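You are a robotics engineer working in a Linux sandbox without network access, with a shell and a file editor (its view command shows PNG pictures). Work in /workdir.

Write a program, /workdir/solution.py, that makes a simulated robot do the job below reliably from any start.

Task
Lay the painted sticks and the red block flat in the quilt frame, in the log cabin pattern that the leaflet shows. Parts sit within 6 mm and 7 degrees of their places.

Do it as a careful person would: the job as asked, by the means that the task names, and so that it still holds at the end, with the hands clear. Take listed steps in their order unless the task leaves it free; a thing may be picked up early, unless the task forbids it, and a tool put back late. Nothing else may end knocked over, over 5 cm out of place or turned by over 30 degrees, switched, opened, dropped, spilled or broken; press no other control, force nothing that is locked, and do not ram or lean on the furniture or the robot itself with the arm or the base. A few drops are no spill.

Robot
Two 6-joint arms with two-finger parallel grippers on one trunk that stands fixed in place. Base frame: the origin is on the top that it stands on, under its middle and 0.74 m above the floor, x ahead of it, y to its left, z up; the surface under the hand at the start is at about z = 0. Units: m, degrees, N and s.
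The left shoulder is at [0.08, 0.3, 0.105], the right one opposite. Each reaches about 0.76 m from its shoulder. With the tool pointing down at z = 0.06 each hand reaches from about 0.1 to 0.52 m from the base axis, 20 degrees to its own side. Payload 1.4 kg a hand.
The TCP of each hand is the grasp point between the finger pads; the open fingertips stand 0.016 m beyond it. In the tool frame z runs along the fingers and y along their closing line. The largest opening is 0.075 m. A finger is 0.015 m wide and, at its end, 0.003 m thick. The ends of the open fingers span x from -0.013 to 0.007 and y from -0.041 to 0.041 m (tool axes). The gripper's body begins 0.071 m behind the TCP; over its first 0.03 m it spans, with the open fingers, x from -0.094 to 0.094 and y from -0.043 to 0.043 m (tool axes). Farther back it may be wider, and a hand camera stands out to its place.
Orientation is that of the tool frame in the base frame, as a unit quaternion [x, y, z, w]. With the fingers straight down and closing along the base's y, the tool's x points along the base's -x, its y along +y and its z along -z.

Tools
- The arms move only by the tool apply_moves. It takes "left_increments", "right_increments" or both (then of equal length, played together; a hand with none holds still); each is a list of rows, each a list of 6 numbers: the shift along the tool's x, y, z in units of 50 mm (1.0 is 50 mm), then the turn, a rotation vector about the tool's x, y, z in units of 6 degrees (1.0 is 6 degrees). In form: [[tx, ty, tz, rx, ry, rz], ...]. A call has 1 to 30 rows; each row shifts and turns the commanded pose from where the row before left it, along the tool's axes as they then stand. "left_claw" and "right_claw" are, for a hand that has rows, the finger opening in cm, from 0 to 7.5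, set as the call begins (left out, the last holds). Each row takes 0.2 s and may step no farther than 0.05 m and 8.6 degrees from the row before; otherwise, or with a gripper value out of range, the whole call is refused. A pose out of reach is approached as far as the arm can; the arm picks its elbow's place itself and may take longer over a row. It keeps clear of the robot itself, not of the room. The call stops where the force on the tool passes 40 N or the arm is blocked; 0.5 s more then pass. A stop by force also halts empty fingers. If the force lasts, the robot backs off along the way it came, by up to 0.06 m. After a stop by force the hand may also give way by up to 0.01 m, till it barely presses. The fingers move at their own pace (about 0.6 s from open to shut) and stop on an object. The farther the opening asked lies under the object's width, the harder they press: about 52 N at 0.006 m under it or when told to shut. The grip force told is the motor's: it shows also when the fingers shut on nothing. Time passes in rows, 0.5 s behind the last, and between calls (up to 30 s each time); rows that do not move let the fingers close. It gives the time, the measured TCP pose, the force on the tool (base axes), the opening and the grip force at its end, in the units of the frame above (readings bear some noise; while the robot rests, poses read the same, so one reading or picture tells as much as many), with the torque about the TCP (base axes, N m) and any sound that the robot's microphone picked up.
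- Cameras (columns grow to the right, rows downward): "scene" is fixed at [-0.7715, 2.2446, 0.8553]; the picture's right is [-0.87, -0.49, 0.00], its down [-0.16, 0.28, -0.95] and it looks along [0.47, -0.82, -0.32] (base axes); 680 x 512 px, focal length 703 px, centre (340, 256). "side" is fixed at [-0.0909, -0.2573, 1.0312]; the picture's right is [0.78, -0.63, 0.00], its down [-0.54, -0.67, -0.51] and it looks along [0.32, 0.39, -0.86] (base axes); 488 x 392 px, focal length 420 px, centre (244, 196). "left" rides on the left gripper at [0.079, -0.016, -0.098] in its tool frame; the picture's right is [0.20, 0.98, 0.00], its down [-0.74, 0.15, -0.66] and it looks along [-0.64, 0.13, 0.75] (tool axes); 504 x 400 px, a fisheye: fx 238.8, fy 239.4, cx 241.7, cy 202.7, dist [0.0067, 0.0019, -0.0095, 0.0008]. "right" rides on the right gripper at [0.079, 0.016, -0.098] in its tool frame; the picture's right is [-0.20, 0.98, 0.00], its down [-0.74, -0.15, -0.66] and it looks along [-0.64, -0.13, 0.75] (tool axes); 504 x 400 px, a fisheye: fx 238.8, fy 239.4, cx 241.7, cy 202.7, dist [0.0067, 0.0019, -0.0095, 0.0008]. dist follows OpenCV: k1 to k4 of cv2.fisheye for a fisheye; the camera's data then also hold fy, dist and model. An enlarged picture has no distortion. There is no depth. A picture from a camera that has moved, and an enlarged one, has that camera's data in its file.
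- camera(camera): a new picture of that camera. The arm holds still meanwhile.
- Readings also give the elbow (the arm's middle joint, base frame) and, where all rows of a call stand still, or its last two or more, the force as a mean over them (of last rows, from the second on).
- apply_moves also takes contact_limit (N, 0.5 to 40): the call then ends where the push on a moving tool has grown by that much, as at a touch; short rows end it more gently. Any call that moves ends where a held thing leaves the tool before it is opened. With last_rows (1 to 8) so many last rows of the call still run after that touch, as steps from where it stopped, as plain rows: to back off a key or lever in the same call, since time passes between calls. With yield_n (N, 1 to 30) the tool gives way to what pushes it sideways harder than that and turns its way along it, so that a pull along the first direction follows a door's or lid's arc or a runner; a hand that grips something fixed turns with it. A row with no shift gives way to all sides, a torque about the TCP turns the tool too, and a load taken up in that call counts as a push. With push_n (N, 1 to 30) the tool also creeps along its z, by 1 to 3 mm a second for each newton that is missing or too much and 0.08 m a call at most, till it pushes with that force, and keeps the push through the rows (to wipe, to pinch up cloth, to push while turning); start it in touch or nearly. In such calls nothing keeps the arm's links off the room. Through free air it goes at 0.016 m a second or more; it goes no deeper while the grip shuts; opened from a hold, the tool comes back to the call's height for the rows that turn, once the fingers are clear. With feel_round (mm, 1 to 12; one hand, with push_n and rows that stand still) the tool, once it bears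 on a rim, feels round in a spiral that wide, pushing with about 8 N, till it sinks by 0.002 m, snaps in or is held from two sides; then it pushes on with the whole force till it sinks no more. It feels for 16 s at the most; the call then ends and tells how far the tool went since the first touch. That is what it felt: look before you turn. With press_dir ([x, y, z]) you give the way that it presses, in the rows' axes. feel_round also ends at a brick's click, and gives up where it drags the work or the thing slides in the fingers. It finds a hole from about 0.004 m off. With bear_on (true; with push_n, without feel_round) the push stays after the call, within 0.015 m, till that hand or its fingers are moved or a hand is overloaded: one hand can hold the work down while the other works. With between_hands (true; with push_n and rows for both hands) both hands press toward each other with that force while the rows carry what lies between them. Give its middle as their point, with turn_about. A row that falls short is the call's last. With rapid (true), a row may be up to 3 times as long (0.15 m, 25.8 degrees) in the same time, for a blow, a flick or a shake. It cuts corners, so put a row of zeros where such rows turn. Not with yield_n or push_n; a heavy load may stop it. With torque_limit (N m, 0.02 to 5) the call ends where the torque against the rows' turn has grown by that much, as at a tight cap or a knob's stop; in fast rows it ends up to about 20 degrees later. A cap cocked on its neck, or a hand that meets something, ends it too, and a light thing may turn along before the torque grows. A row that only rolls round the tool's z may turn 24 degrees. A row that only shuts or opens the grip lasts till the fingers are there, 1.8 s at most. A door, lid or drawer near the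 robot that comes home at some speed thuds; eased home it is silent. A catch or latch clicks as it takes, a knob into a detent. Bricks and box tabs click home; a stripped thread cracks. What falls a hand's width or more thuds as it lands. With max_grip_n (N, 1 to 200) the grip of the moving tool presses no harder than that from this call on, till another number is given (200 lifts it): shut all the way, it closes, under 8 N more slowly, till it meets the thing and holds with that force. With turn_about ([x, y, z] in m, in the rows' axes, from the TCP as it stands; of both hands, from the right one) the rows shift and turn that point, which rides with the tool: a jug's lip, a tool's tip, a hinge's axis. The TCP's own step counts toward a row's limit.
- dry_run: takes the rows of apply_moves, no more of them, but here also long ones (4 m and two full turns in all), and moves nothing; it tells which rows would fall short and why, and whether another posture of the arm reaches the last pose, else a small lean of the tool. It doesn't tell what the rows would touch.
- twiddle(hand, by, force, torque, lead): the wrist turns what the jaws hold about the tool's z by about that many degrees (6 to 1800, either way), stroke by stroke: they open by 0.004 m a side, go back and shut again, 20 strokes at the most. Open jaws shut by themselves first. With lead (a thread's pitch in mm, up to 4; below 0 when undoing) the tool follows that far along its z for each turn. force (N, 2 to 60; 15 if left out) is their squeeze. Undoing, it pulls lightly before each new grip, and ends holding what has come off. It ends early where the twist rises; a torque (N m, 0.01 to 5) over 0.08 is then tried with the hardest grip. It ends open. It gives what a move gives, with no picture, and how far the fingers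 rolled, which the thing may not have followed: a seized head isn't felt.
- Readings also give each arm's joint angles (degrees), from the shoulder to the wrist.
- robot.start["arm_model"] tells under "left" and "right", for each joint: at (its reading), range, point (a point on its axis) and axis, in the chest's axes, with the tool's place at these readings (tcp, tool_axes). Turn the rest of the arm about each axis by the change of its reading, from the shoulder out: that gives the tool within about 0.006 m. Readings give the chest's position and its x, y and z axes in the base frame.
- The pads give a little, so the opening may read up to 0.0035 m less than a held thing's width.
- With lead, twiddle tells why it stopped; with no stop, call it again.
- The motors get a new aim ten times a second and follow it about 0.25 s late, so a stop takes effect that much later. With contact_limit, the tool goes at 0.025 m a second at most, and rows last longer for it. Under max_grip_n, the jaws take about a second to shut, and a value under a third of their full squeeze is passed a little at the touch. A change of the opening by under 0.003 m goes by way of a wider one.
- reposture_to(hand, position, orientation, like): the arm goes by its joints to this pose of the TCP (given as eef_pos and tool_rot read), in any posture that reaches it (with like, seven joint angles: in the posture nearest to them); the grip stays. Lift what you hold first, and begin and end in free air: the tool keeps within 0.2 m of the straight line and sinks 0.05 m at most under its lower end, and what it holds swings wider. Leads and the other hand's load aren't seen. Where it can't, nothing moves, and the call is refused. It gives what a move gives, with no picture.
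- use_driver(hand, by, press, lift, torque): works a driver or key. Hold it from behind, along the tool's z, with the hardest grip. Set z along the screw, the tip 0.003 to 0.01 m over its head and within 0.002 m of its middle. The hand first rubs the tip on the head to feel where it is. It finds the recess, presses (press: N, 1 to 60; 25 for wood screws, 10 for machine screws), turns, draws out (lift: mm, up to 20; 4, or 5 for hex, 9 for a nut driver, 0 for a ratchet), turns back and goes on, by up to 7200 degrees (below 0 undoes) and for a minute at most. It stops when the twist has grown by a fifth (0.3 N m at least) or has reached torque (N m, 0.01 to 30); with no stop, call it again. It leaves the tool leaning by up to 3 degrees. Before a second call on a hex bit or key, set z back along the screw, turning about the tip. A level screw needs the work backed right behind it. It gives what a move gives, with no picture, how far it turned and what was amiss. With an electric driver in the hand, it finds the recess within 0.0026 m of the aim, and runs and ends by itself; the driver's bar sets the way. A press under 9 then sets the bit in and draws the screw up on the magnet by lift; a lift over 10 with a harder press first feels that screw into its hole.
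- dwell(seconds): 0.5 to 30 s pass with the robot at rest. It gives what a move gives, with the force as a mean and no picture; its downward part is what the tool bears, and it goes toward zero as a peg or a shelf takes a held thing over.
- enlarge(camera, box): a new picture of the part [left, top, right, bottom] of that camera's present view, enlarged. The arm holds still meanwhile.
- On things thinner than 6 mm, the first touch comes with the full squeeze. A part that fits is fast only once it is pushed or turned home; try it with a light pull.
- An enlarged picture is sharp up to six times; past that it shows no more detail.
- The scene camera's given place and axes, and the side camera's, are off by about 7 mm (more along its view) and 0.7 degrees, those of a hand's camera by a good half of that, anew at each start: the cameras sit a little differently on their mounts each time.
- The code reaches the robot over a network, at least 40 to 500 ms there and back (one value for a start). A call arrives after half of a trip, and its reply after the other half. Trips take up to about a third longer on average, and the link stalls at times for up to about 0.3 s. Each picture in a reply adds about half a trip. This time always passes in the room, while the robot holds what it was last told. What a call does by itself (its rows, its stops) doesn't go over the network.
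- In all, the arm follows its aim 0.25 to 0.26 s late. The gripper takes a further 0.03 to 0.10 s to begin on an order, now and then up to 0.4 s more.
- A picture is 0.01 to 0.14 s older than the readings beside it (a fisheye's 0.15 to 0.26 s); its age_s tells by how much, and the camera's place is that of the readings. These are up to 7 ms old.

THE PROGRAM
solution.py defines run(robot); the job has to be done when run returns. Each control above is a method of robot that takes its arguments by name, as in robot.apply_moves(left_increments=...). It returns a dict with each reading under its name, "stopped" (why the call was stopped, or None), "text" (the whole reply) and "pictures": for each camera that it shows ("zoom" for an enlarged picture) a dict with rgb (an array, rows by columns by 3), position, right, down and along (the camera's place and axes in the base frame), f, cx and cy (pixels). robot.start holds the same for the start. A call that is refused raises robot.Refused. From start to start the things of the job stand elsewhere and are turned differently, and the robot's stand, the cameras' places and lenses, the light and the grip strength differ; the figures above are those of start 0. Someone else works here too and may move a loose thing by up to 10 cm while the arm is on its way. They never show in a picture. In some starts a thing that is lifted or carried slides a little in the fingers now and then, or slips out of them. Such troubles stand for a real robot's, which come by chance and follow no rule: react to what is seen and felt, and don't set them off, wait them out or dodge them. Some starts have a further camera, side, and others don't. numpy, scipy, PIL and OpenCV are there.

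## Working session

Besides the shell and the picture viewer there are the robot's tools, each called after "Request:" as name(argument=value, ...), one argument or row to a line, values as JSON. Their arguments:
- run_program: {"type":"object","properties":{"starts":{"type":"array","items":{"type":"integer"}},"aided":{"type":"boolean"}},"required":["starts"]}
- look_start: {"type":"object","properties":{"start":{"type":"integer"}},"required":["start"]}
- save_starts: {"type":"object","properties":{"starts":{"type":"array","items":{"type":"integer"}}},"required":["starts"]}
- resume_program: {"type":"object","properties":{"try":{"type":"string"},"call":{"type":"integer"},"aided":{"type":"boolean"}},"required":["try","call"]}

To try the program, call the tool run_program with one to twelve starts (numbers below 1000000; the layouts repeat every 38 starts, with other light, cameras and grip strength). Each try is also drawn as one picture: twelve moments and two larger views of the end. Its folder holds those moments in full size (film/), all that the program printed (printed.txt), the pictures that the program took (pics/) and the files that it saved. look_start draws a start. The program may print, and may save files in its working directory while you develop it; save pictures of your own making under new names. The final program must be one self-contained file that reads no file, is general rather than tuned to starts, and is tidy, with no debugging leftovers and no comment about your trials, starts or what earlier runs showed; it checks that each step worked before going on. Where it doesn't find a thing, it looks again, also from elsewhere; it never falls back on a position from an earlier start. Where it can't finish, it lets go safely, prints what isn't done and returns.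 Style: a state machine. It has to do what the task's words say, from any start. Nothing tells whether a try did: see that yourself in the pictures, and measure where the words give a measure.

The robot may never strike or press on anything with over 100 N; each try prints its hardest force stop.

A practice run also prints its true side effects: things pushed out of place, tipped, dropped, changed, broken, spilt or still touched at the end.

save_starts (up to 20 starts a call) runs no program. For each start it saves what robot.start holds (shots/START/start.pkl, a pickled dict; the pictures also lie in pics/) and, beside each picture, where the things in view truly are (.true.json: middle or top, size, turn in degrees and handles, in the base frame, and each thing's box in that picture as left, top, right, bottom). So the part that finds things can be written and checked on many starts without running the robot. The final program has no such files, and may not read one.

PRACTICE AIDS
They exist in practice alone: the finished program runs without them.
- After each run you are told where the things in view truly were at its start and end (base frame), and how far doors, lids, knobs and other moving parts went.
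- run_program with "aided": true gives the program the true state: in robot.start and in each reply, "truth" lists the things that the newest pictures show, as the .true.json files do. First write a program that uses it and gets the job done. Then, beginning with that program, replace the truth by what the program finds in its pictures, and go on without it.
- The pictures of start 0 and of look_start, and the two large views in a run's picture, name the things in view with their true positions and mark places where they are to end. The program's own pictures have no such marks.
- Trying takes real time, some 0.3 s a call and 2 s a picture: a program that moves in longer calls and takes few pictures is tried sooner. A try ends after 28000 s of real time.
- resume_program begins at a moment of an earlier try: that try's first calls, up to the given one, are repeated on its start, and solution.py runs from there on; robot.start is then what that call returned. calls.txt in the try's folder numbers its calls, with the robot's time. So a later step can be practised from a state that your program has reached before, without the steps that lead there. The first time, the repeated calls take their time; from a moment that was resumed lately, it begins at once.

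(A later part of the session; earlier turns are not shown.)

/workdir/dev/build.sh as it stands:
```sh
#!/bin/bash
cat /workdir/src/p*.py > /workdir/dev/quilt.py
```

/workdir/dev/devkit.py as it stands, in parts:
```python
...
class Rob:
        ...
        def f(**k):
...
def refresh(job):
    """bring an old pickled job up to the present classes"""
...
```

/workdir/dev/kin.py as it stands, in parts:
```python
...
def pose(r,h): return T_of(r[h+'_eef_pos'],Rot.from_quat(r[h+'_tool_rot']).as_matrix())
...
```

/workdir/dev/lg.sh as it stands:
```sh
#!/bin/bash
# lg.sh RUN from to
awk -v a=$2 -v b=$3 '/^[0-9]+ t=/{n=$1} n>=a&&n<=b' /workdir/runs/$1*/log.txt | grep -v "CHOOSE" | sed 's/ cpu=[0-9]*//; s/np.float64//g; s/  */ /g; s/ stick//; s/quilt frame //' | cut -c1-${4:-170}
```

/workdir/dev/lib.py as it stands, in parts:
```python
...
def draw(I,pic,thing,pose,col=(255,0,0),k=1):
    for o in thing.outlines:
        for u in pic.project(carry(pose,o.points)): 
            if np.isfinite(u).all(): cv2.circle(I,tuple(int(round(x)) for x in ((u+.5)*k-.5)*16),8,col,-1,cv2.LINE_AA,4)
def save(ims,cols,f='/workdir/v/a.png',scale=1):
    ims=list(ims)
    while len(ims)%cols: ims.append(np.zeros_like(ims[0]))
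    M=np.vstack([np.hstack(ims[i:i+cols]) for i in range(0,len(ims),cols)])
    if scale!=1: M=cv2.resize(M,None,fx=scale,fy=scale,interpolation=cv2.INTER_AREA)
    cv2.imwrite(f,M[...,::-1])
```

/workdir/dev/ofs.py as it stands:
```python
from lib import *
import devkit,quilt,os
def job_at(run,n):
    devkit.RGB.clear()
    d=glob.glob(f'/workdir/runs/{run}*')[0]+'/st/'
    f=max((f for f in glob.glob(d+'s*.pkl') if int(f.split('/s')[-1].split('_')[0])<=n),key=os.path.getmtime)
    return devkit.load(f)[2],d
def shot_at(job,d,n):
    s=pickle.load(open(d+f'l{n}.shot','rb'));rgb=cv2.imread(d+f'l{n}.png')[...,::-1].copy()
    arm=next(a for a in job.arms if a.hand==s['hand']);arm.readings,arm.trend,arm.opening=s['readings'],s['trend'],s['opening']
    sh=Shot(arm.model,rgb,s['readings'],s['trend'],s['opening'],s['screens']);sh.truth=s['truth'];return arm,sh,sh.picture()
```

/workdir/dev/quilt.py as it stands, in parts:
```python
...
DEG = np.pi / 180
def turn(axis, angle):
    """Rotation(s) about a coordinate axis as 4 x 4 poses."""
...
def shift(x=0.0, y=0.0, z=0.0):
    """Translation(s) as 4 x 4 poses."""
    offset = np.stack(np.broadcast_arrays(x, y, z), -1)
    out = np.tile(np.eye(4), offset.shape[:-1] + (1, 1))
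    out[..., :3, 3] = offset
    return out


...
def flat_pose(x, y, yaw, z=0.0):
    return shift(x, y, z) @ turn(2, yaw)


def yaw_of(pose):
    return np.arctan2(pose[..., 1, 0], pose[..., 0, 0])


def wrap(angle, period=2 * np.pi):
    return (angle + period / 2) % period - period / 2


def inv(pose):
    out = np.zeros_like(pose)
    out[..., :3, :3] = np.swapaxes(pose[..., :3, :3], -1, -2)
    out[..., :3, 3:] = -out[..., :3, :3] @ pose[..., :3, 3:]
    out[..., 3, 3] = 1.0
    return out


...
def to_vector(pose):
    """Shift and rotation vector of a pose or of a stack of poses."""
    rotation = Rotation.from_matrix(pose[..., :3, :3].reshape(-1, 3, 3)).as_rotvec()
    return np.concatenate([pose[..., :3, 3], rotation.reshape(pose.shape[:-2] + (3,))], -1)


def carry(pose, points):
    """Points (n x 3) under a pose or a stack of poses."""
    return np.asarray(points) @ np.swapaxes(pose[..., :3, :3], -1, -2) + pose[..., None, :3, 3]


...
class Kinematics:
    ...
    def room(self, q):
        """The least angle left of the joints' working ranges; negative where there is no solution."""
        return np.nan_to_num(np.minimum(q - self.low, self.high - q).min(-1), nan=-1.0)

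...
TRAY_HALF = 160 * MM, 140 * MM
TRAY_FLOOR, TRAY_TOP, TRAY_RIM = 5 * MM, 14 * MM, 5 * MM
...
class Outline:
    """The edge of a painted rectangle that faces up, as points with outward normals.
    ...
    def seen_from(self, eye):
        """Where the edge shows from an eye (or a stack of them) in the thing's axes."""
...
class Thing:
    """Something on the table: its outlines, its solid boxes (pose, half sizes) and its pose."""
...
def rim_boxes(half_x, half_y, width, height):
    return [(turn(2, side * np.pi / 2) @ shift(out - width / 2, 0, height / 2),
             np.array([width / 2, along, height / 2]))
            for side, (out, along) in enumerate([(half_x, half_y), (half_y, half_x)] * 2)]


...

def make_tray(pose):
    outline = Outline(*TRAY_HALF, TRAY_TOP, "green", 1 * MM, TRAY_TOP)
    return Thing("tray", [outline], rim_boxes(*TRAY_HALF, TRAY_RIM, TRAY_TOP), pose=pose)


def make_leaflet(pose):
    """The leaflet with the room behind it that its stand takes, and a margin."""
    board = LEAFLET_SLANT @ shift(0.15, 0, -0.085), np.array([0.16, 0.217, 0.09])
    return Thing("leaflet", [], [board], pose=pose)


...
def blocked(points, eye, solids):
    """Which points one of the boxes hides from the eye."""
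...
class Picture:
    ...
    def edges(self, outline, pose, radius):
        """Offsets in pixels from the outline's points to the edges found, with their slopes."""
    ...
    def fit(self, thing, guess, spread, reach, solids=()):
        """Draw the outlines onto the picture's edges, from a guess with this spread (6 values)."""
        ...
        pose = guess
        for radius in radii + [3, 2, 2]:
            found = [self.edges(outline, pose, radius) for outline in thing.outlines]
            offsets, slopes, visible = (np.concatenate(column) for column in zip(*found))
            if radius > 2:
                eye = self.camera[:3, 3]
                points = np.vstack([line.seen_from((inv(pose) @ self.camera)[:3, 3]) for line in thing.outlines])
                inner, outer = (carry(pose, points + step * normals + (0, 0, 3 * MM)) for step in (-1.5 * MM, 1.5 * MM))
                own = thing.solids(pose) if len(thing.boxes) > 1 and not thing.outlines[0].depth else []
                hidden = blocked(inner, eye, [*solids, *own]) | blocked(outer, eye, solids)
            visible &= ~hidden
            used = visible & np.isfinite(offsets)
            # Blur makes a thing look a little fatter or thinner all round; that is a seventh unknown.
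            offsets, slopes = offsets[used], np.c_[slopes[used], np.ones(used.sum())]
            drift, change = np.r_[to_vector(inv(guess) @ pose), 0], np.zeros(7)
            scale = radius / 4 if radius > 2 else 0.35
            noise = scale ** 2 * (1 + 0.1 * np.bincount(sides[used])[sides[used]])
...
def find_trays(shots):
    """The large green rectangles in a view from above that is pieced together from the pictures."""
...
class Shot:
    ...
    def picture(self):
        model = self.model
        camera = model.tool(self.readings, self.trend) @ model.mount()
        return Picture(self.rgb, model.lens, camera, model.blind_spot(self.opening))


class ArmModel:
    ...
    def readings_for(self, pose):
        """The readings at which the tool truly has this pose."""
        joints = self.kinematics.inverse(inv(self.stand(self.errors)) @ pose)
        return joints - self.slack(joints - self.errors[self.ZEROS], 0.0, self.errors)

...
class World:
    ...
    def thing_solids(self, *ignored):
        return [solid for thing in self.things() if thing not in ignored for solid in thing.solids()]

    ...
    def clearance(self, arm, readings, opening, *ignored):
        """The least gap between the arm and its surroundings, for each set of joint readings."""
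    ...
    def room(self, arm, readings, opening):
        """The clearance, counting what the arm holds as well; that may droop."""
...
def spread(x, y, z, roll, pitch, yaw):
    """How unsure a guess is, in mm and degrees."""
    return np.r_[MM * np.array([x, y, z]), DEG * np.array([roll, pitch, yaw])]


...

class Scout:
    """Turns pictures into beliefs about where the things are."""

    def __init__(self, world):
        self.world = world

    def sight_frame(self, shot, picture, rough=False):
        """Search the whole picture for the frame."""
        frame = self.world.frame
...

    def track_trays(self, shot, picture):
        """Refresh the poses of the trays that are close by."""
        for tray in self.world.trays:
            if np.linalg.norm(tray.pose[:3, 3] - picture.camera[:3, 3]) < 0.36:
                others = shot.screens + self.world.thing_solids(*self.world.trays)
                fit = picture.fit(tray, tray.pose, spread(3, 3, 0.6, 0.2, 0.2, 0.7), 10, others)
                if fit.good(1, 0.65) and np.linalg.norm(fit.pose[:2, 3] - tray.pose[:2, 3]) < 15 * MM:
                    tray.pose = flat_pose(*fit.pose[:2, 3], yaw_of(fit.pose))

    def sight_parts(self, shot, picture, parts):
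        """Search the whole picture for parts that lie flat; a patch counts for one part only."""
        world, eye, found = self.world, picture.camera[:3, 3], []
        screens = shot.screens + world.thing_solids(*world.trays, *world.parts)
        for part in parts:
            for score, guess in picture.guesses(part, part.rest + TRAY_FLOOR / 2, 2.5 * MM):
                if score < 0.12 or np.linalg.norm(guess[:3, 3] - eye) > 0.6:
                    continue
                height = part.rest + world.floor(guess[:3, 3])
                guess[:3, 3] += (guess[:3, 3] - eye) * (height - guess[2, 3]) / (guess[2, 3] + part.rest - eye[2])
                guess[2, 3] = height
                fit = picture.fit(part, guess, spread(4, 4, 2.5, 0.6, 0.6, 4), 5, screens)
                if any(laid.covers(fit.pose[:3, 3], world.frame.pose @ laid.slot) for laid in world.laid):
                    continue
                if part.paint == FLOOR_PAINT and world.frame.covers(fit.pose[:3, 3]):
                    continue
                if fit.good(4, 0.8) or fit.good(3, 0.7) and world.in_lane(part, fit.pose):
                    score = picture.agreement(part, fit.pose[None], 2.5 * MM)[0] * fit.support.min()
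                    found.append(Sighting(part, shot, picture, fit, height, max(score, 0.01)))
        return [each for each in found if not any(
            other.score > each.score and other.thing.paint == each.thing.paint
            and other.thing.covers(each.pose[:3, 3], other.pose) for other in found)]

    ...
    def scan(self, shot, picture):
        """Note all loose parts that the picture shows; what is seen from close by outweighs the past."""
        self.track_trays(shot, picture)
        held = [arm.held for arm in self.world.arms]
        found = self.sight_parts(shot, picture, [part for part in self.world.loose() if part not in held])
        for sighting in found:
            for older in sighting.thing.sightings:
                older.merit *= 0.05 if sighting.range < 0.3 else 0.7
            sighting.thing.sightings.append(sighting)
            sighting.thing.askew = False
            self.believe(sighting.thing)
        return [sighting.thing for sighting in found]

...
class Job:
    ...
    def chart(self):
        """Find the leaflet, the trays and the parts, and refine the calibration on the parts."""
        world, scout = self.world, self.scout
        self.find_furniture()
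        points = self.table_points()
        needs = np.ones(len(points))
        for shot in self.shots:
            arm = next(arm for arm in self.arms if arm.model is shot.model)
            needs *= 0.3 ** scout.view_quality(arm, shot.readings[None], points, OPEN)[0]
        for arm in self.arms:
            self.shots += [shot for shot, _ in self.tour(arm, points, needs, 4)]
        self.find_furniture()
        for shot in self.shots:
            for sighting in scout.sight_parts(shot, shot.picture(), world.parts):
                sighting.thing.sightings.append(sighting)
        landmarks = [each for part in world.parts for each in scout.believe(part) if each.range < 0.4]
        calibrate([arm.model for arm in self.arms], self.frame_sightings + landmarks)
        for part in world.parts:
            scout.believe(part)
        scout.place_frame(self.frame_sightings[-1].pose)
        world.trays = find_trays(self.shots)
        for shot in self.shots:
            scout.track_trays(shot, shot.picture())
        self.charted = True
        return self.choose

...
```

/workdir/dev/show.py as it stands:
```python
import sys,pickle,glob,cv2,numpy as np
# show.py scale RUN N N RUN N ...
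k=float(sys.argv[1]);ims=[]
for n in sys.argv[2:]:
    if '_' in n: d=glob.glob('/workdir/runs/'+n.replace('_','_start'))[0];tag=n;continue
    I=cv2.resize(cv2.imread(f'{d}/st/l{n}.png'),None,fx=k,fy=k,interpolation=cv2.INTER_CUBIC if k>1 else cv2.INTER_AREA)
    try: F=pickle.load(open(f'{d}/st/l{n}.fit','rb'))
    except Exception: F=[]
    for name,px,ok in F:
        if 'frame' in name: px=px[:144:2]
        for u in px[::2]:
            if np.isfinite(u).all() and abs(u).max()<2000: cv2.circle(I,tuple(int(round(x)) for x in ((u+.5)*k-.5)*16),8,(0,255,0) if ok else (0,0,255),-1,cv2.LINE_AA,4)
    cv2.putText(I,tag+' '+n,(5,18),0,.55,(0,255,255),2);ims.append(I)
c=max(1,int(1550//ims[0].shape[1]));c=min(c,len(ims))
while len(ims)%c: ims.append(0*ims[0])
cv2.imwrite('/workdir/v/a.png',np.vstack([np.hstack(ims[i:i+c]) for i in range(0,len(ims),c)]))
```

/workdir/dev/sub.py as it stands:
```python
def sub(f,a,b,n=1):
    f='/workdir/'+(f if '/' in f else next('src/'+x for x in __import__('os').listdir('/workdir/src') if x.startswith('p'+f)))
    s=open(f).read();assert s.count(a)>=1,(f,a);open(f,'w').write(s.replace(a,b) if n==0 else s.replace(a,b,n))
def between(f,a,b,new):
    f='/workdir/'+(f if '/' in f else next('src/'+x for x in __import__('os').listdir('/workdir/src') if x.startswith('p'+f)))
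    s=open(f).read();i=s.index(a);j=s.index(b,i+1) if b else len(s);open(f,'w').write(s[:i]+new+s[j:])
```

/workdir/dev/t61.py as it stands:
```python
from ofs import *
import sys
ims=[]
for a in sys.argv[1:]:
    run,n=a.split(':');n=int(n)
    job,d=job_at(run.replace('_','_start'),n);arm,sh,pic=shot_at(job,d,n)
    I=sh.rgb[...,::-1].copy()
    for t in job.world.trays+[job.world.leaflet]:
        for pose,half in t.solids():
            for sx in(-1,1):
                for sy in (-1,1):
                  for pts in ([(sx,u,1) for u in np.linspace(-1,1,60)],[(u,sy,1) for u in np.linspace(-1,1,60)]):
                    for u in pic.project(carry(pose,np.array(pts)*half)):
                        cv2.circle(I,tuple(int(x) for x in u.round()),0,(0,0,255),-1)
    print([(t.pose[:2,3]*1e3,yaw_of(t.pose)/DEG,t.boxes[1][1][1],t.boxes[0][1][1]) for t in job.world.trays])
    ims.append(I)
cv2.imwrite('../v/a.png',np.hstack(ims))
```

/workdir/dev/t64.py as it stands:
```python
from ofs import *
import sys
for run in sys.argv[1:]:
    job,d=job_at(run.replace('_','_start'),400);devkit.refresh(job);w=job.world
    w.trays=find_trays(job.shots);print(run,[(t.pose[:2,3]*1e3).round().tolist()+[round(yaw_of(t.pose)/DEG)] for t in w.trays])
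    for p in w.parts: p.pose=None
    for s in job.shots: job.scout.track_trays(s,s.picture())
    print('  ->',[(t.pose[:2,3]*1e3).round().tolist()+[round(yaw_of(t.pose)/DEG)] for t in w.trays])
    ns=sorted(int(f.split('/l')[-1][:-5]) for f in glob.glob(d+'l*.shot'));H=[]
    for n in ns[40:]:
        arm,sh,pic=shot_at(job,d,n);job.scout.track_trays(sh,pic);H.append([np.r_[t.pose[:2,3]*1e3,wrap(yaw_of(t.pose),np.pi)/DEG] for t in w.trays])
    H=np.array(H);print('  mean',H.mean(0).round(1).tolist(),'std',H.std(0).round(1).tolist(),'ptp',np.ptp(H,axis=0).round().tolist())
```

```bash
cd /workdir/dev; cat > t65.py <<'E'
from ofs import *
import sys
R={}
for run in sys.argv[1:]:
    job,d=job_at(run.replace('_','_start'),400);devkit.refresh(job);w=job.world
    w.trays=find_trays(job.shots)
    for p in w.parts: p.pose=None
    for s in job.shots: job.scout.track_trays(s,s.picture())
    ns=sorted(int(f.split('/l')[-1][:-5]) for f in glob.glob(d+'l*.shot'));H={}
    for n in ns[::2]:
        arm,sh,pic=shot_at(job,d,n)
        for k,t in enumerate(w.trays):
            o=t.outlines[0];off,sl,vis=pic.edges(o,t.pose,8)
            eye=(inv(t.pose)@pic.camera)[:3,3];pts=o.seen_from(eye);rg=np.linalg.norm(pts-eye,axis=1)
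            hid=blocked(carry(t.pose,pts+(0,0,.003)),pic.camera[:3,3],sh.screens+w.thing_solids(*w.trays))
            mm=off/(sl[:,:3]*o.normals).sum(1)*1e3
            for s in range(4):
                m=(o.sides==s)&np.isfinite(mm)&~hid&(rg<.25)
                if m.sum()>10: H.setdefault((k,s%2,int(np.median(pts[m,2])<.007),s//2),[]).append(np.median(mm[m]))
    for k in(0,1):
      for ax in(0,1):
        for out in(0,1):
            a,b=H.get((k,ax,out,0)),H.get((k,ax,out,1))
            if a and b: R.setdefault((ax,out),[]).append(round((np.median(a)+np.median(b))/2,1))
        for s in (0,1):
            a,b=H.get((k,ax,0,s)),H.get((k,ax,1,s))
            if a and b: R.setdefault('out-in',[]).append(round(np.median(b)-np.median(a),1))
for k in R: print(k,np.array(R[k]))
E
python t65.py 027_50 027_56 027_45 > /tmp/o1 & python t65.py 027_47 027_52 027_76 > /tmp/o2; wait; cat /tmp/o1 /tmp/o2
```

```text
(0, 1) [-2.1  0.1  0.7]
out-in [-4.3 -9.  -2.6 -2.3 -4.3 -1.2 -0.   0.4 -1.2 -4.6 -1.9 -1.  -7.9 -3.4 -0.5 -4.1]
(1, 0) [2.3 1.  1.8 1.9 0.9]
(0, 0) [-0.5  1.4  2.1]
(1, 1) [-2.3 -2.3 -1.1 -3.7]
(0, 0) [1.2 2.5 1.6 0.8]
out-in [-1.4 -6.  -1.8 -6.7 -6.4 -5.5 -2.3 -3.5 -7.9 -0.7 -4.6 -7.7 -4.1 -2.6 -0.6 -5.7]
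(1, 0) [1.5 2.3 1.  1.7 1.2 0.7]
(1, 1) [-2.4 -4.9 -4.  -4.7 -2.4]
(0, 1) [-1.3 -1.8]
```

```bash
cd /workdir/dev; python - <<'E'
from sub import *
between('30','def make_tray','def make_leaflet','''def make_tray(pose):
    return Thing("tray", [Outline(*TRAY_HALF, TRAY_TOP, "green")], rim_boxes(*TRAY_HALF, TRAY_RIM, TRAY_TOP), pose=pose)


''')
sub('40',' and not thing.outlines[0].depth','')
sub('dev/t65.py','int(np.median(pts[m,2])<.007)','int(np.median(((eye-pts)*o.normals).sum(1)[m])>0)')
E
./build.sh; python t65.py 027_50 027_56 027_45 > /tmp/o1 & python t65.py 027_47 027_52 027_76 > /tmp/o2; wait; cat /tmp/o1 /tmp/o2; python t64.py 027_50 027_45 >/tmp/o1 & python t64.py 027_56 027_52 > /tmp/o2; wait; cat /tmp/o1 /tmp/o2
```

```text
(0, 1) [-1.   0.1  1. ]
out-in [-0.8  0.1  1.9  0.2 -0.3 -1.1 -0.3 -0.1 -1.1 -4.6 -0.2  0.1 -0.8]
(1, 0) [2.2 0.8 1.5 0.4]
(0, 0) [-0.7  0.9  1.5  1.4]
(1, 1) [ 0.7  0.6 -0.9]
(0, 0) [1.1 1.9 0.5]
out-in [-1.3  0.  -3.2 -0.4 11.3 -0.2 -1.7 -1.4  0.3 -2.  -0.8 -0.4  1.1]
(1, 0) [ 1.7  2.2 -5.8  1.   0.5]
(1, 1) [ 0.1 -0.5 -0.1]
(0, 1) [-0.1 -0.4]
027_50 [[357.0, 577.0, 179], [356.0, -12.0, 179]]
  -> [[355.0, 575.0, 179], [343.0, -3.0, 179]]
  mean [[354.1, 579.1, -1.0], [344.1, -3.7, -1.2]] std [[1.5, 5.5, 0.2], [1.5, 2.4, 0.4]] ptp [[4.0, 15.0, 1.0], [12.0, 17.0, 2.0]]
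027_45 [[340.0, 189.0, 1], [344.0, -391.0, 1]]
  -> [[338.0, 188.0, 1], [343.0, -390.0, 1]]
  mean [[339.1, 191.5, 0.6], [344.7, -391.8, 0.7]] std [[2.0, 6.5, 0.4], [2.3, 2.0, 0.1]] ptp [[15.0, 22.0, 2.0], [10.0, 13.0, 1.0]]
027_56 [[345.0, 584.0, 180], [348.0, -0.0, 179]]
  -> [[344.0, 583.0, 180], [343.0, -6.0, 180]]
  mean [[345.4, 583.7, -0.3], [343.0, 2.5, -0.2]] std [[2.7, 1.4, 0.2], [1.7, 3.8, 0.4]] ptp [[10.0, 8.0, 1.0], [9.0, 19.0, 2.0]]
027_52 [[348.0, 385.0, 0], [348.0, -194.0, 180]]
  -> [[347.0, 392.0, 0], [346.0, -193.0, 180]]
  mean [[350.7, 386.5, 0.0], [347.5, -199.2, -0.2]] std [[4.3, 2.3, 0.3], [3.1, 8.8, 0.3]] ptp [[16.0, 14.0, 2.0], [15.0, 27.0, 3.0]]
```

```bash
cd /workdir/dev; python - <<'E'
from sub import *
between('75','    def track_trays','    def sight_parts','''    def refine_tray(self, tray, shots):
        """Move a tray to where most of the close views show its rim."""
        views = [(shot, shot.picture()) for shot in shots]
        for reach in (16, 8):
            fits = [picture.fit(tray, tray.pose, spread(8, 8, 0.6, 0.2, 0.2, 2), reach, shot.screens)
                    for shot, picture in views]
            moves = np.array([to_vector(inv(tray.pose) @ fit.pose) for fit in fits])
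            weights = np.sqrt([np.abs(np.diag(fit.weight)) for fit in fits])
            tray.pose = tray.pose @ flat_pose(*(median_of(moves[:, k], weights[:, k]) for k in (0, 1, 5)))

''')
sub('75','        self.track_trays(shot, picture)\n','')
sub('75','''class Scout:''','''def median_of(values, weights):
    order = np.argsort(values)
    return values[order[np.searchsorted(np.cumsum(weights[order]), weights.sum() / 2)]]


class Scout:''')
sub('90','''        for shot in self.shots:
            scout.track_trays(shot, shot.picture())
''','''        for tray in world.trays:
            scout.refine_tray(tray, self.shots)
''')
E
./build.sh; cat > t64.py <<'E'
from ofs import *
import sys
for run in sys.argv[1:]:
    job,d=job_at(run.replace('_','_start'),400);devkit.refresh(job);w=job.world
    w.trays=find_trays(job.shots);f=lambda:[(t.pose[:2,3]*1e3).round().tolist()+[round(wrap(yaw_of(t.pose),np.pi)/DEG,1)] for t in w.trays];a=f();t0=time.time()
    for t in w.trays: job.scout.refine_tray(t,job.shots)
    print(run,a,'->',f(),round(time.time()-t0,1))
E
python t64.py 027_50 027_45 027_47 >/tmp/o1 & python t64.py 027_56 027_52 027_76 > /tmp/o2; wait; cat /tmp/o1 /tmp/o2 | sed 's/np.float64//g'; cat ../src/p50_calibration.py | sed -n '/^class Shot/,/^class Sight/p'
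```

```text
027_50 [[357.0, 577.0, (-1.1)], [356.0, -12.0, (-1.2)]] -> [[354.0, 576.0, (-1.1)], [343.0, -3.0, (-1.0)]] 10.9
027_45 [[340.0, 189.0, (0.7)], [344.0, -391.0, (1.1)]] -> [[338.0, 189.0, (0.7)], [344.0, -391.0, (0.7)]] 5.7
027_47 [[350.0, 380.0, (0.0)], [342.0, -222.0, (-1.0)]] -> [[348.0, 380.0, (-0.6)], [341.0, -222.0, (-1.1)]] 6.2
027_56 [[345.0, 584.0, (0.0)], [348.0, -0.0, (-0.6)]] -> [[343.0, 584.0, (-0.3)], [342.0, 1.0, (-0.2)]] 5.3
027_52 [[348.0, 385.0, (0.0)], [348.0, -194.0, (0.0)]] -> [[347.0, 386.0, (-0.1)], [347.0, -194.0, (0.0)]] 6.9
027_76 [[350.0, 582.0, (0.0)], [350.0, 4.0, (0.0)]] -> [[350.0, 584.0, (-0.2)], [349.0, 2.0, (-0.2)]] 5.7
class Shot:
    """A picture with the arm's readings, each joint's last direction, the finger opening,
    and the boxes of the robot that may hide things."""

    model: "ArmModel"
    rgb: np.ndarray
    readings: np.ndarray
    trend: np.ndarray
    opening: float
    screens: list

    def picture(self):
        model = self.model
        camera = model.tool(self.readings, self.trend) @ model.mount()
        return Picture(self.rgb, model.lens, camera, model.blind_spot(self.opening))


class ArmModel:
    """Where an arm's tool and camera truly are, given its motors' readings."""

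    ZEROS, MOUNT, SAG, PLAY, STAND = np.split(np.arange(29), [6, 12, 18, 24])
    USUAL = np.r_[np.zeros(12), DEG * np.array([0, 0.04, 0.04, 0.3, 0.45, 0]),
                  DEG * np.array([0.14, 0.04, 0.03, 0.03, 0.06, 0.14]), 0, 0, -3.5 * MM, 0, -0.85 * DEG]
    SPREAD = np.r_[DEG * np.array([0.7, 0.6, 1.2, 2.2, 2.2, 2.4]), [2.5 * MM] * 3, [0.3 * DEG] * 3,
                   DEG * np.array([0.01, 0.05, 0.2, 0.2, 0.3, 0.01]), [0.07 * DEG] * 6,
                   MM * np.array([7, 3, 2.5]), [0.25 * DEG] * 2]

    def __init__(self, start, hand):
        data = start["pictures"][hand]
        self.kinematics, self.lens = Kinematics(start, hand), Lens(data)
        camera = make_pose(data["position"], np.c_[data["right"], data["down"], data["along"]])
        self.given_mount = inv(self.kinematics.forward(self.kinematics.read(start, hand))) @ camera
        self.errors = self.USUAL.copy()
        self.fingertips = None
        rows, columns = data["rgb"].shape[:2]
        self.size = rows, columns
        self.border = self.lens.all_rays[..., 2] < np.cos(61 * DEG)

    def stand(self, errors):
        ahead, left, lift, roll, pitch = np.moveaxis(errors[..., self.STAND], -1, 0)
        x, y = self.kinematics.base
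        return shift(x + ahead, y + left, lift) @ turn(0, roll) @ turn(1, pitch) @ shift(-x, -y)

    def slack(self, joints, trend, errors):
        return (errors[..., self.ZEROS] + errors[..., self.SAG] * self.kinematics.load(joints)
                - errors[..., self.PLAY] * trend)

    def tool(self, readings, trend=0.0, errors=None):
        errors = self.errors if errors is None else errors
        return self.stand(errors) @ self.kinematics.forward(readings + self.slack(readings, trend, errors))

    def mount(self, errors=None):
        return self.given_mount @ from_vector((self.errors if errors is None else errors)[..., self.MOUNT])

    def readings_for(self, pose):
        """The readings at which the tool truly has this pose."""
        joints = self.kinematics.inverse(inv(self.stand(self.errors)) @ pose)
        return joints - self.slack(joints - self.errors[self.ZEROS], 0.0, self.errors)

    def blind_spot(self, opening):
        """The pixels that the gripper may cover, and those outside the lens's circle."""
        mask = np.zeros(self.size, np.uint8)
        for points in (*both_fingers(FINGER, opening), HOUSING):
            pixels = self.lens.project(carry(inv(self.mount()), points))
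            cv2.fillConvexPoly(mask, cv2.convexHull(np.round(pixels).astype(np.int32)), 1)
        margin = 7 if self.fingertips else 21
        return (cv2.dilate(mask, np.ones((margin, margin))) > 0) | self.border

    def tip_pixels(self, opening, errors):
        return self.lens.project(carry(inv(self.mount(errors)), both_fingers(FINGER_APEX, opening)[:, 0]))

    def find_fingertips(self, shots):
        """The open fingers are what stays dark in all pictures; note where their tips show."""
        grey = np.percentile([shot.rgb.mean(2) / np.median(shot.rgb) for shot in shots], 70, axis=0)
        offsets = np.stack(np.meshgrid(*[np.arange(-26, 26, 0.25)] * 2), -1)
        opening, tips = shots[-1].opening, []
        for expected in self.tip_pixels(opening, self.errors):
            patch = sample(grey.astype(np.float32), expected + offsets)
            dark = patch < (patch.min() + np.median(patch[:40])) / 2
            _, labels, stats, _ = cv2.connectedComponentsWithStats(dark.astype(np.uint8))
            finger = offsets[labels == 1 + stats[1:, cv2.CC_STAT_AREA].argmax()]
            tips.append(expected + finger[finger[:, 1] < finger[:, 1].min() + 1].mean(0))
        self.fingertips = opening, np.array(tips)


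class Sighting:
```

```bash
cd /workdir; dev/lg.sh 027_start76 1335 1500 150 | grep -v "look\|fit \|anchor\|fingers [0-9]\|PLAN\|RECOVER\|DEV\|dry" | head -70; cat dev/t45.py; python dev/show.py 1 027_76 $(grep -h "^   look" runs/027_start76/log.txt | awk '$2>1335{print $2}' | sed -n '1p;7p;13p')
```

```text
1335 t=2023 JUDGE short yellow 
 offset [-0.6 -0.5 -0.2 -0.1 0.9 0.8]
1335 t=2023 DRAG red block at [661.8 558.9 9.1] yaw 47
 TROUBLE no hand can get at it
1336 t=2030 DRAG red block at [661.8 558.9 9.1] yaw 47
 TROUBLE no hand can get at it
1337 t=2037 DRAG red block at [661.8 558.9 9.1] yaw 47
 TROUBLE no hand can get at it
1338 t=2044 LOCATE red block 
 hunt 0.64 (array([659.7, 557.4, 11.1]), 'yaw 37 tilt 12') (array([662., 561., 9.]), -133.0, 0)
1354 t=2068 JUDGE red block 
 offset [432.8 157.5 -10. -1.6 11.9 22.4]
1354 t=2068 DRAG red block at [659.7 557.4 11.1] yaw 37
 tug left move [624.8 562.4 654.5 558.2] lean [48.4 51.4 51.4 51.4 57.8 61. ]
 go 1361 drag miss [-1.5 1.9 -2.4] F [-2.7, -1.1, 1.1]
 go 1362 drag miss [-0. 2.2 6.2] F [6.8, 5.5, -0.1]
1363 t=2101 LOCATE red block 
 hunt 0.59 (array([664.5, 556.9, 12.1]), 'yaw 43 tilt 17') (array([665., 561., 9.]), -133.0, 0)
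1379 t=2122 JUDGE red block 
 offset [437.4 155.8 -9. -4.2 16.9 28.7]
1379 t=2122 DRAG red block at [664.5 556.9 12.1] yaw 43
 tug left move [644.3 537.9 666.1 558.4] lean [57. 59.9 59.9 62.9 62.9 62.9]
 go 1387 drag miss [-0.8 3.6 3. ] F [-2.6, -1.0, 1.3]
 go 1388 drag miss [ 1.4 -3.1 3.7] F [-7.2, -6.8, 0.5]
1389 t=2156 LOCATE red block 
 hunt 0.80 (array([666.8, 560.2, 10.5]), 'yaw 34 tilt 9') (array([669., 564., 9.]), -135.0, 0)
1406 t=2180 JUDGE red block 
 offset [440.5 158.4 -12.2 -0.2 0.1 20.1]
1406 t=2180 DRAG red block at [666.8 560.2 8.9] yaw 34
 TROUBLE no hand can get at it
1407 t=2195 DRAG red block at [666.8 560.2 8.9] yaw 34
 tug left move [640. 550.8 668.3 560.8] lean [57.2 57.2 60.1 60.1 63. 63. ]
 go 1419 drag miss [ 0.5 -2.4 -4.6] F [-2.0, -0.5, 0.0]
 go 1420 drag miss [-0.5 2.1 6.9] F [-5.9, -3.1, 1.9]
1426 t=2234 DRAG red block at [678. 567.3 9.4] yaw 33
 TROUBLE no hand can get at it
1427 t=2243 DRAG red block at [678. 567.3 9.4] yaw 33
 TROUBLE no hand can get at it
1428 t=2254 LOCATE red block 
 hunt 0.48 (array([680.6, 565.8, 8.5]), 'yaw 31 tilt 3') (array([681., 570., 9.]), -147.0, 0)
 TROUBLE it is not where it was thought
1445 t=2284 SEARCH red block 
1451 t=2292 DRAG red block at [677.3 566.1 10.8] yaw 31
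 TROUBLE no hand can get at it
1452 t=2302 DRAG red block at [677.3 566.1 10.8] yaw 31
 TROUBLE no hand can get at it
1453 t=2312 LOCATE red block 
 hunt 0.39 (array([646.5, 554.3, 19.4]), 'yaw -20 tilt 78') (array([681., 570., 9.]), -147.0, 0)
 TROUBLE it is not where it was thought
END 1470 2337.7 laid 16 troubles 16
TRUTH n 15 worst mm/deg/tilt [485.8 18. 0. ]
from ofs import *
np.set_printoptions(precision=2)
job,d=job_at('020_start38',1102);w=job.world;P=job.planner;p=job.part;arm=job.arms[0]
print('leaflet',w.leaflet.pose[:3,3]*1e3,yaw_of(w.leaflet.pose)/DEG,p.pose[:3,3]*1e3,yaw_of(p.pose)/DEG,'frame',w.frame.pose[:3,3]*1e3)
x,y=p.pose[:2,3]-arm.kinematics.base;rg=np.random.default_rng(0)
def test(name,tips,op,n=60000):
    tilts,rolls,pitches=(rg.uniform((-20,-112,20),(60,112,75),(n,3))*DEG).T
    T=shift(*tips)@turn(2,np.arctan2(y,x))@turn(1,-pitches)@DOWN@turn(0,tilts)@turn(2,rolls)@shift(0,0,-TIP)
    q=arm.model.readings_for(T);ok=arm.kinematics.room(q)>0
    if op: ok&=abs(T[:,2,1])<.2
    g=np.concatenate([w.clearance(arm,c,op,p) for c in np.array_split(q[ok],30)]);i=g.argmax();t=T[ok][i]
    print(name,'best gap %.1f'%(g[i]*1e3),np.r_[tilts[ok][i],rolls[ok][i],pitches[ok][i]]/DEG,(g>0.0007).sum(),'closing dir %.0f'%(np.arctan2(t[1,1],t[0,1])/DEG),'dz',t[2,1].round(2))
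c=p.pose[:3,3]*(1,1,0)
for off in (-8,0,8):
    for op in (.05,.06): test(f'pinch {off} {op}',c+(off*MM,0,.011),op)
for a in range(0,360,45): test(f'hook {a}',c+(.03*np.cos(a*DEG),.03*np.sin(a*DEG),.009),0)
```

View /workdir/v/a.png

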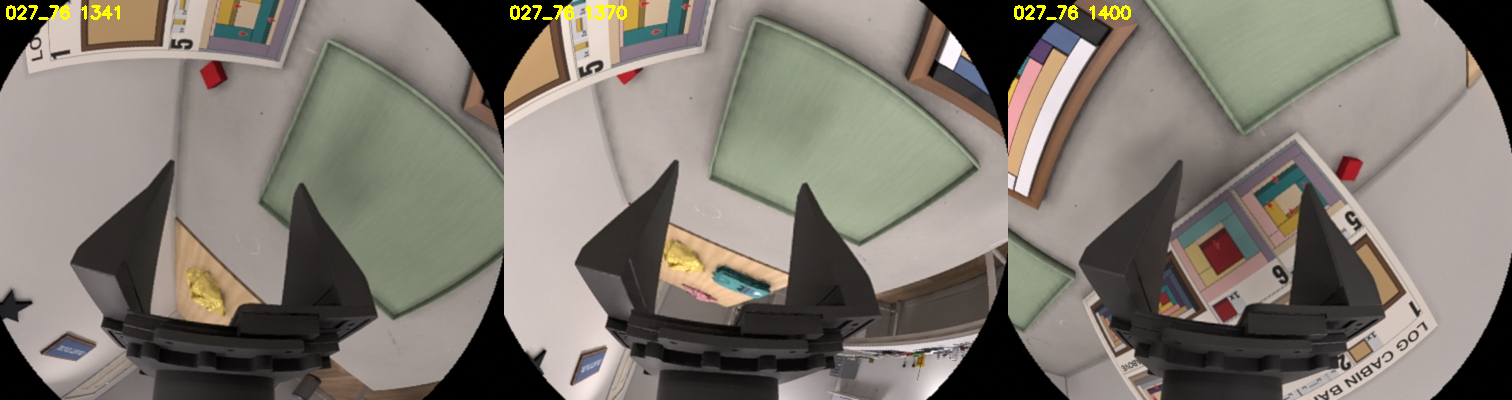

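```bash
cd /workdir/dev; cat > t66.py <<'E'
from ofs import *
np.set_printoptions(precision=2)
job,d=job_at('027_start76',1335);devkit.refresh(job);w=job.world;P=job.planner;p=job.part;arm=job.arms[0]
print('leaflet',w.leaflet.pose[:3,3]*1e3,yaw_of(w.leaflet.pose)/DEG,p.pose[:3,3]*1e3,yaw_of(p.pose)/DEG,'base',arm.kinematics.base,arm.kinematics.links,arm.kinematics.tcp,arm.kinematics.low/DEG,arm.kinematics.high/DEG)
x,y=p.pose[:2,3]-arm.kinematics.base;rg=np.random.default_rng(0)
def test(name,tips,op,n=100000,lean=.2):
    tilts,rolls,pitches=(rg.uniform((-20,-112,20),(70,112,80),(n,3))*DEG).T
    T=shift(*tips)@turn(2,np.arctan2(y,x))@turn(1,-pitches)@DOWN@turn(0,tilts)@turn(2,rolls)@shift(0,0,-TIP)
    q=arm.model.readings_for(T);ok=arm.kinematics.room(q)>0
    if op: ok&=abs(T[:,2,1])<lean
    g=np.concatenate([w.clearance(arm,c,op,p) for c in np.array_split(q[ok],30)]);i=g.argmax();t=T[ok][i]
    print(name,'best gap %.1f'%(g[i]*1e3),np.r_[tilts[ok][i],rolls[ok][i],pitches[ok][i]]/DEG,(g>0.0007).sum(),'closing dir %.0f'%(np.arctan2(t[1,1],t[0,1])/DEG),'dz',t[2,1].round(2),'z',t[:3,2],'room %.0f'%(arm.kinematics.room(q[ok][i])/DEG))
c=p.pose[:3,3]*(1,1,0)
for hw in (.217,.205):
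  w.leaflet.boxes[0][1][1]=hw
  for op in (.05,.06): test(f'{hw} pinch {op}',c+(0,0,.011),op)
  test(f'{hw} pinch off',c+(0,.006,.011),.062)
E
python t66.py; python t61.py 027_76:1341 027_76:1400 027_76:1345
```

```text
leaflet [545.83 288.89   0.  ] 2.0 [661.84 558.95   9.13] 47.05654117433495 base [0.06 0.3 ] [0.26 0.25 0.07] [0.04 0.   0.17] [-167.    -82.01   12.    -68.24  -82.   -112.  ] [142.   111.99 155.24  95.76  82.   112.  ]
0.217 pinch 0.05 best gap -1.7 [16.9  10.26 44.87] 0 closing dir 94 dz -0.08 z [ 0.73 -0.   -0.68] room 9
0.217 pinch 0.06 best gap -0.4 [18.05 16.25 44.23] 0 closing dir 89 dz -0.02 z [ 0.73 -0.02 -0.68] room 7
0.217 pinch off best gap 1.6 [16.91 16.29 44.58] 1 closing dir 90 dz -0.0 z [ 0.73 -0.   -0.68] room 6
0.205 pinch 0.05 best gap 1.2 [16.08 15.89 44.06] 1 closing dir 91 dz -0.0 z [ 0.72  0.01 -0.69] room 8
0.205 pinch 0.06 best gap 1.6 [13.89 19.33 42.85] 4 closing dir 90 dz 0.06 z [ 0.7   0.04 -0.71] room 4
0.205 pinch off best gap 1.6 [10.5  18.4  42.91] 3 closing dir 93 dz 0.09 z [ 0.69  0.1  -0.72] room 2
[(array([349.5, 582.5]), np.float64(90.0), np.float64(0.1395), np.float64(0.1635)), (array([349.5,   3.5]), np.float64(90.0), np.float64(0.1395), np.float64(0.1605))]
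[(array([349.5, 582.5]), np.float64(90.0), np.float64(0.1395), np.float64(0.1635)), (array([349.5,   3.5]), np.float64(90.0), np.float64(0.1395), np.float64(0.1605))]Traceback (most recent call last):
  File "/workdir/dev/t61.py", line 6, in <module>
    job,d=job_at(run.replace('_','_start'),n);arm,sh,pic=shot_at(job,d,n)
                                                         ~~~~~~~^^^^^^^^^
  File "/workdir/dev/ofs.py", line 9, in shot_at
    s=pickle.load(open(d+f'l{n}.shot','rb'));rgb=cv2.imread(d+f'l{n}.png')[...,::-1].copy()
                  ~~~~^^^^^^^^^^^^^^^^^^^^^
FileNotFoundError: [Errno 2] No such file or directory: '/workdir/runs/027_start76/st/l1345.shot'
```

View /workdir/v/a.png

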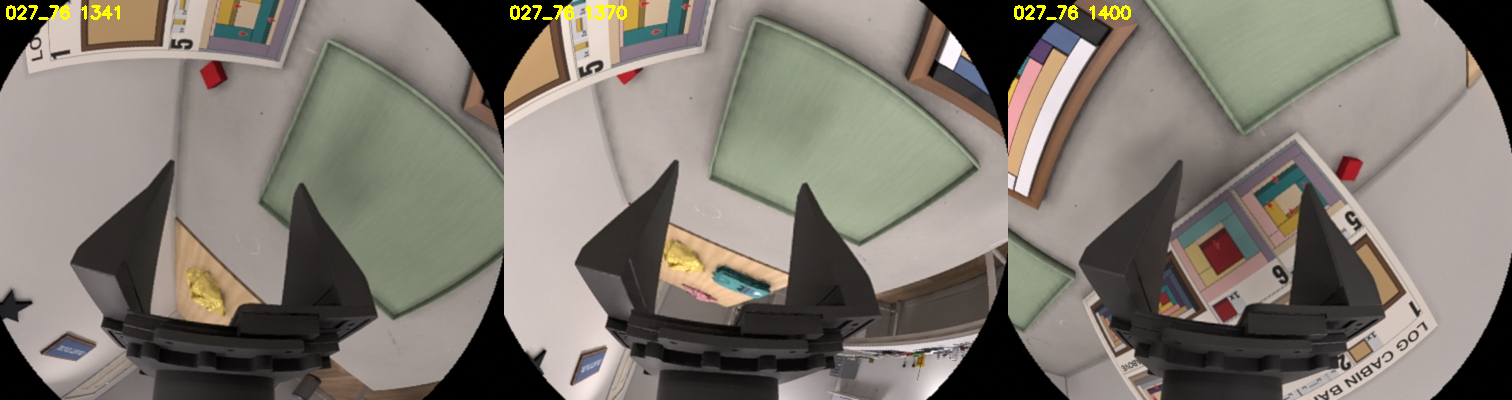

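```bash
cd /workdir/dev; grep -h "^   look" ../runs/027_start76/log.txt | awk '$2>1335{printf "%s ",$2}'; python t61.py 027_76:1341 027_76:1400 027_76:1423 >/dev/null
```

```text
1341 1344 1348 1351 1354 1367 1370 1373 1376 1379 1393 1397 1400 1403 1406 1415 1426 1431 1434 1437 1441 1444 1448 1451 1456 1459 1463 1466 1469 Traceback (most recent call last):
  File "/workdir/dev/t61.py", line 6, in <module>
    job,d=job_at(run.replace('_','_start'),n);arm,sh,pic=shot_at(job,d,n)
                                                         ~~~~~~~^^^^^^^^^
  File "/workdir/dev/ofs.py", line 9, in shot_at
    s=pickle.load(open(d+f'l{n}.shot','rb'));rgb=cv2.imread(d+f'l{n}.png')[...,::-1].copy()
                  ~~~~^^^^^^^^^^^^^^^^^^^^^
FileNotFoundError: [Errno 2] No such file or directory: '/workdir/runs/027_start76/st/l1423.shot'
```

View /workdir/v/a.png

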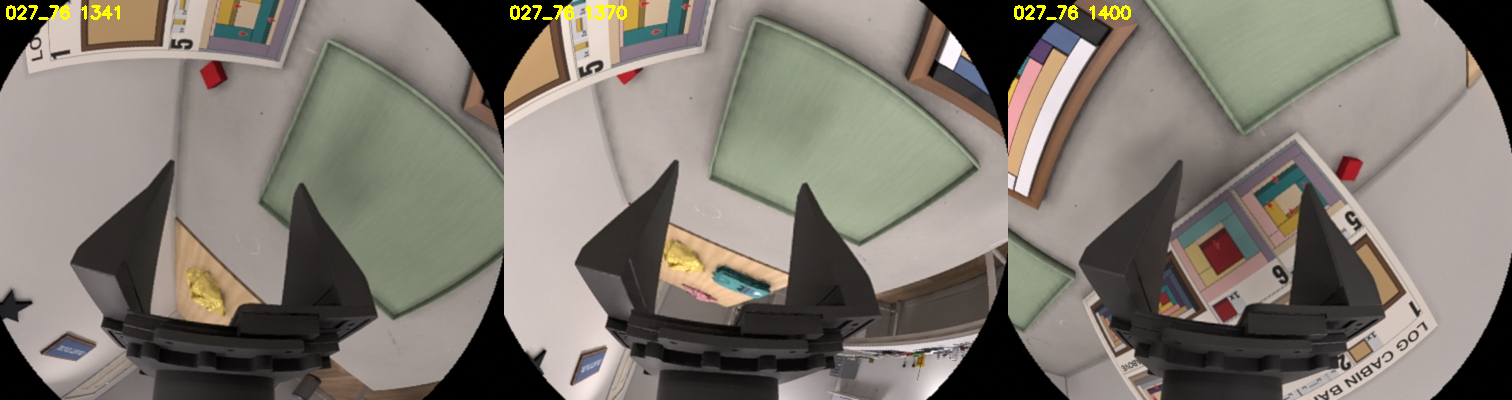

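```bash
cd /workdir/dev; cat > t67.py <<'E'
from ofs import *
import sys
ims=[]
for a in sys.argv[1:]:
    run,n=a.split(':');n=int(n)
    job,d=job_at(run.replace('_','_start'),n);arm,sh,pic=shot_at(job,d,n)
    k=1.5;I=cv2.resize(sh.rgb,None,fx=k,fy=k,interpolation=cv2.INTER_CUBIC);L=job.world.leaflet.pose@LEAFLET_SLANT
    for hw,col in((.217,(255,0,0)),(.2,(0,0,255))):
        draw(I,pic,Thing('l',[Outline(.15,hw,0,'grey',place=shift(.15,0,0))],[]),L,col,k)
    ims.append(I[:450])
save(ims,2)
E
python t67.py 027_76:1341 027_76:1400 027_76:1415 027_76:1426 && echo ok
```

```text
ok
```

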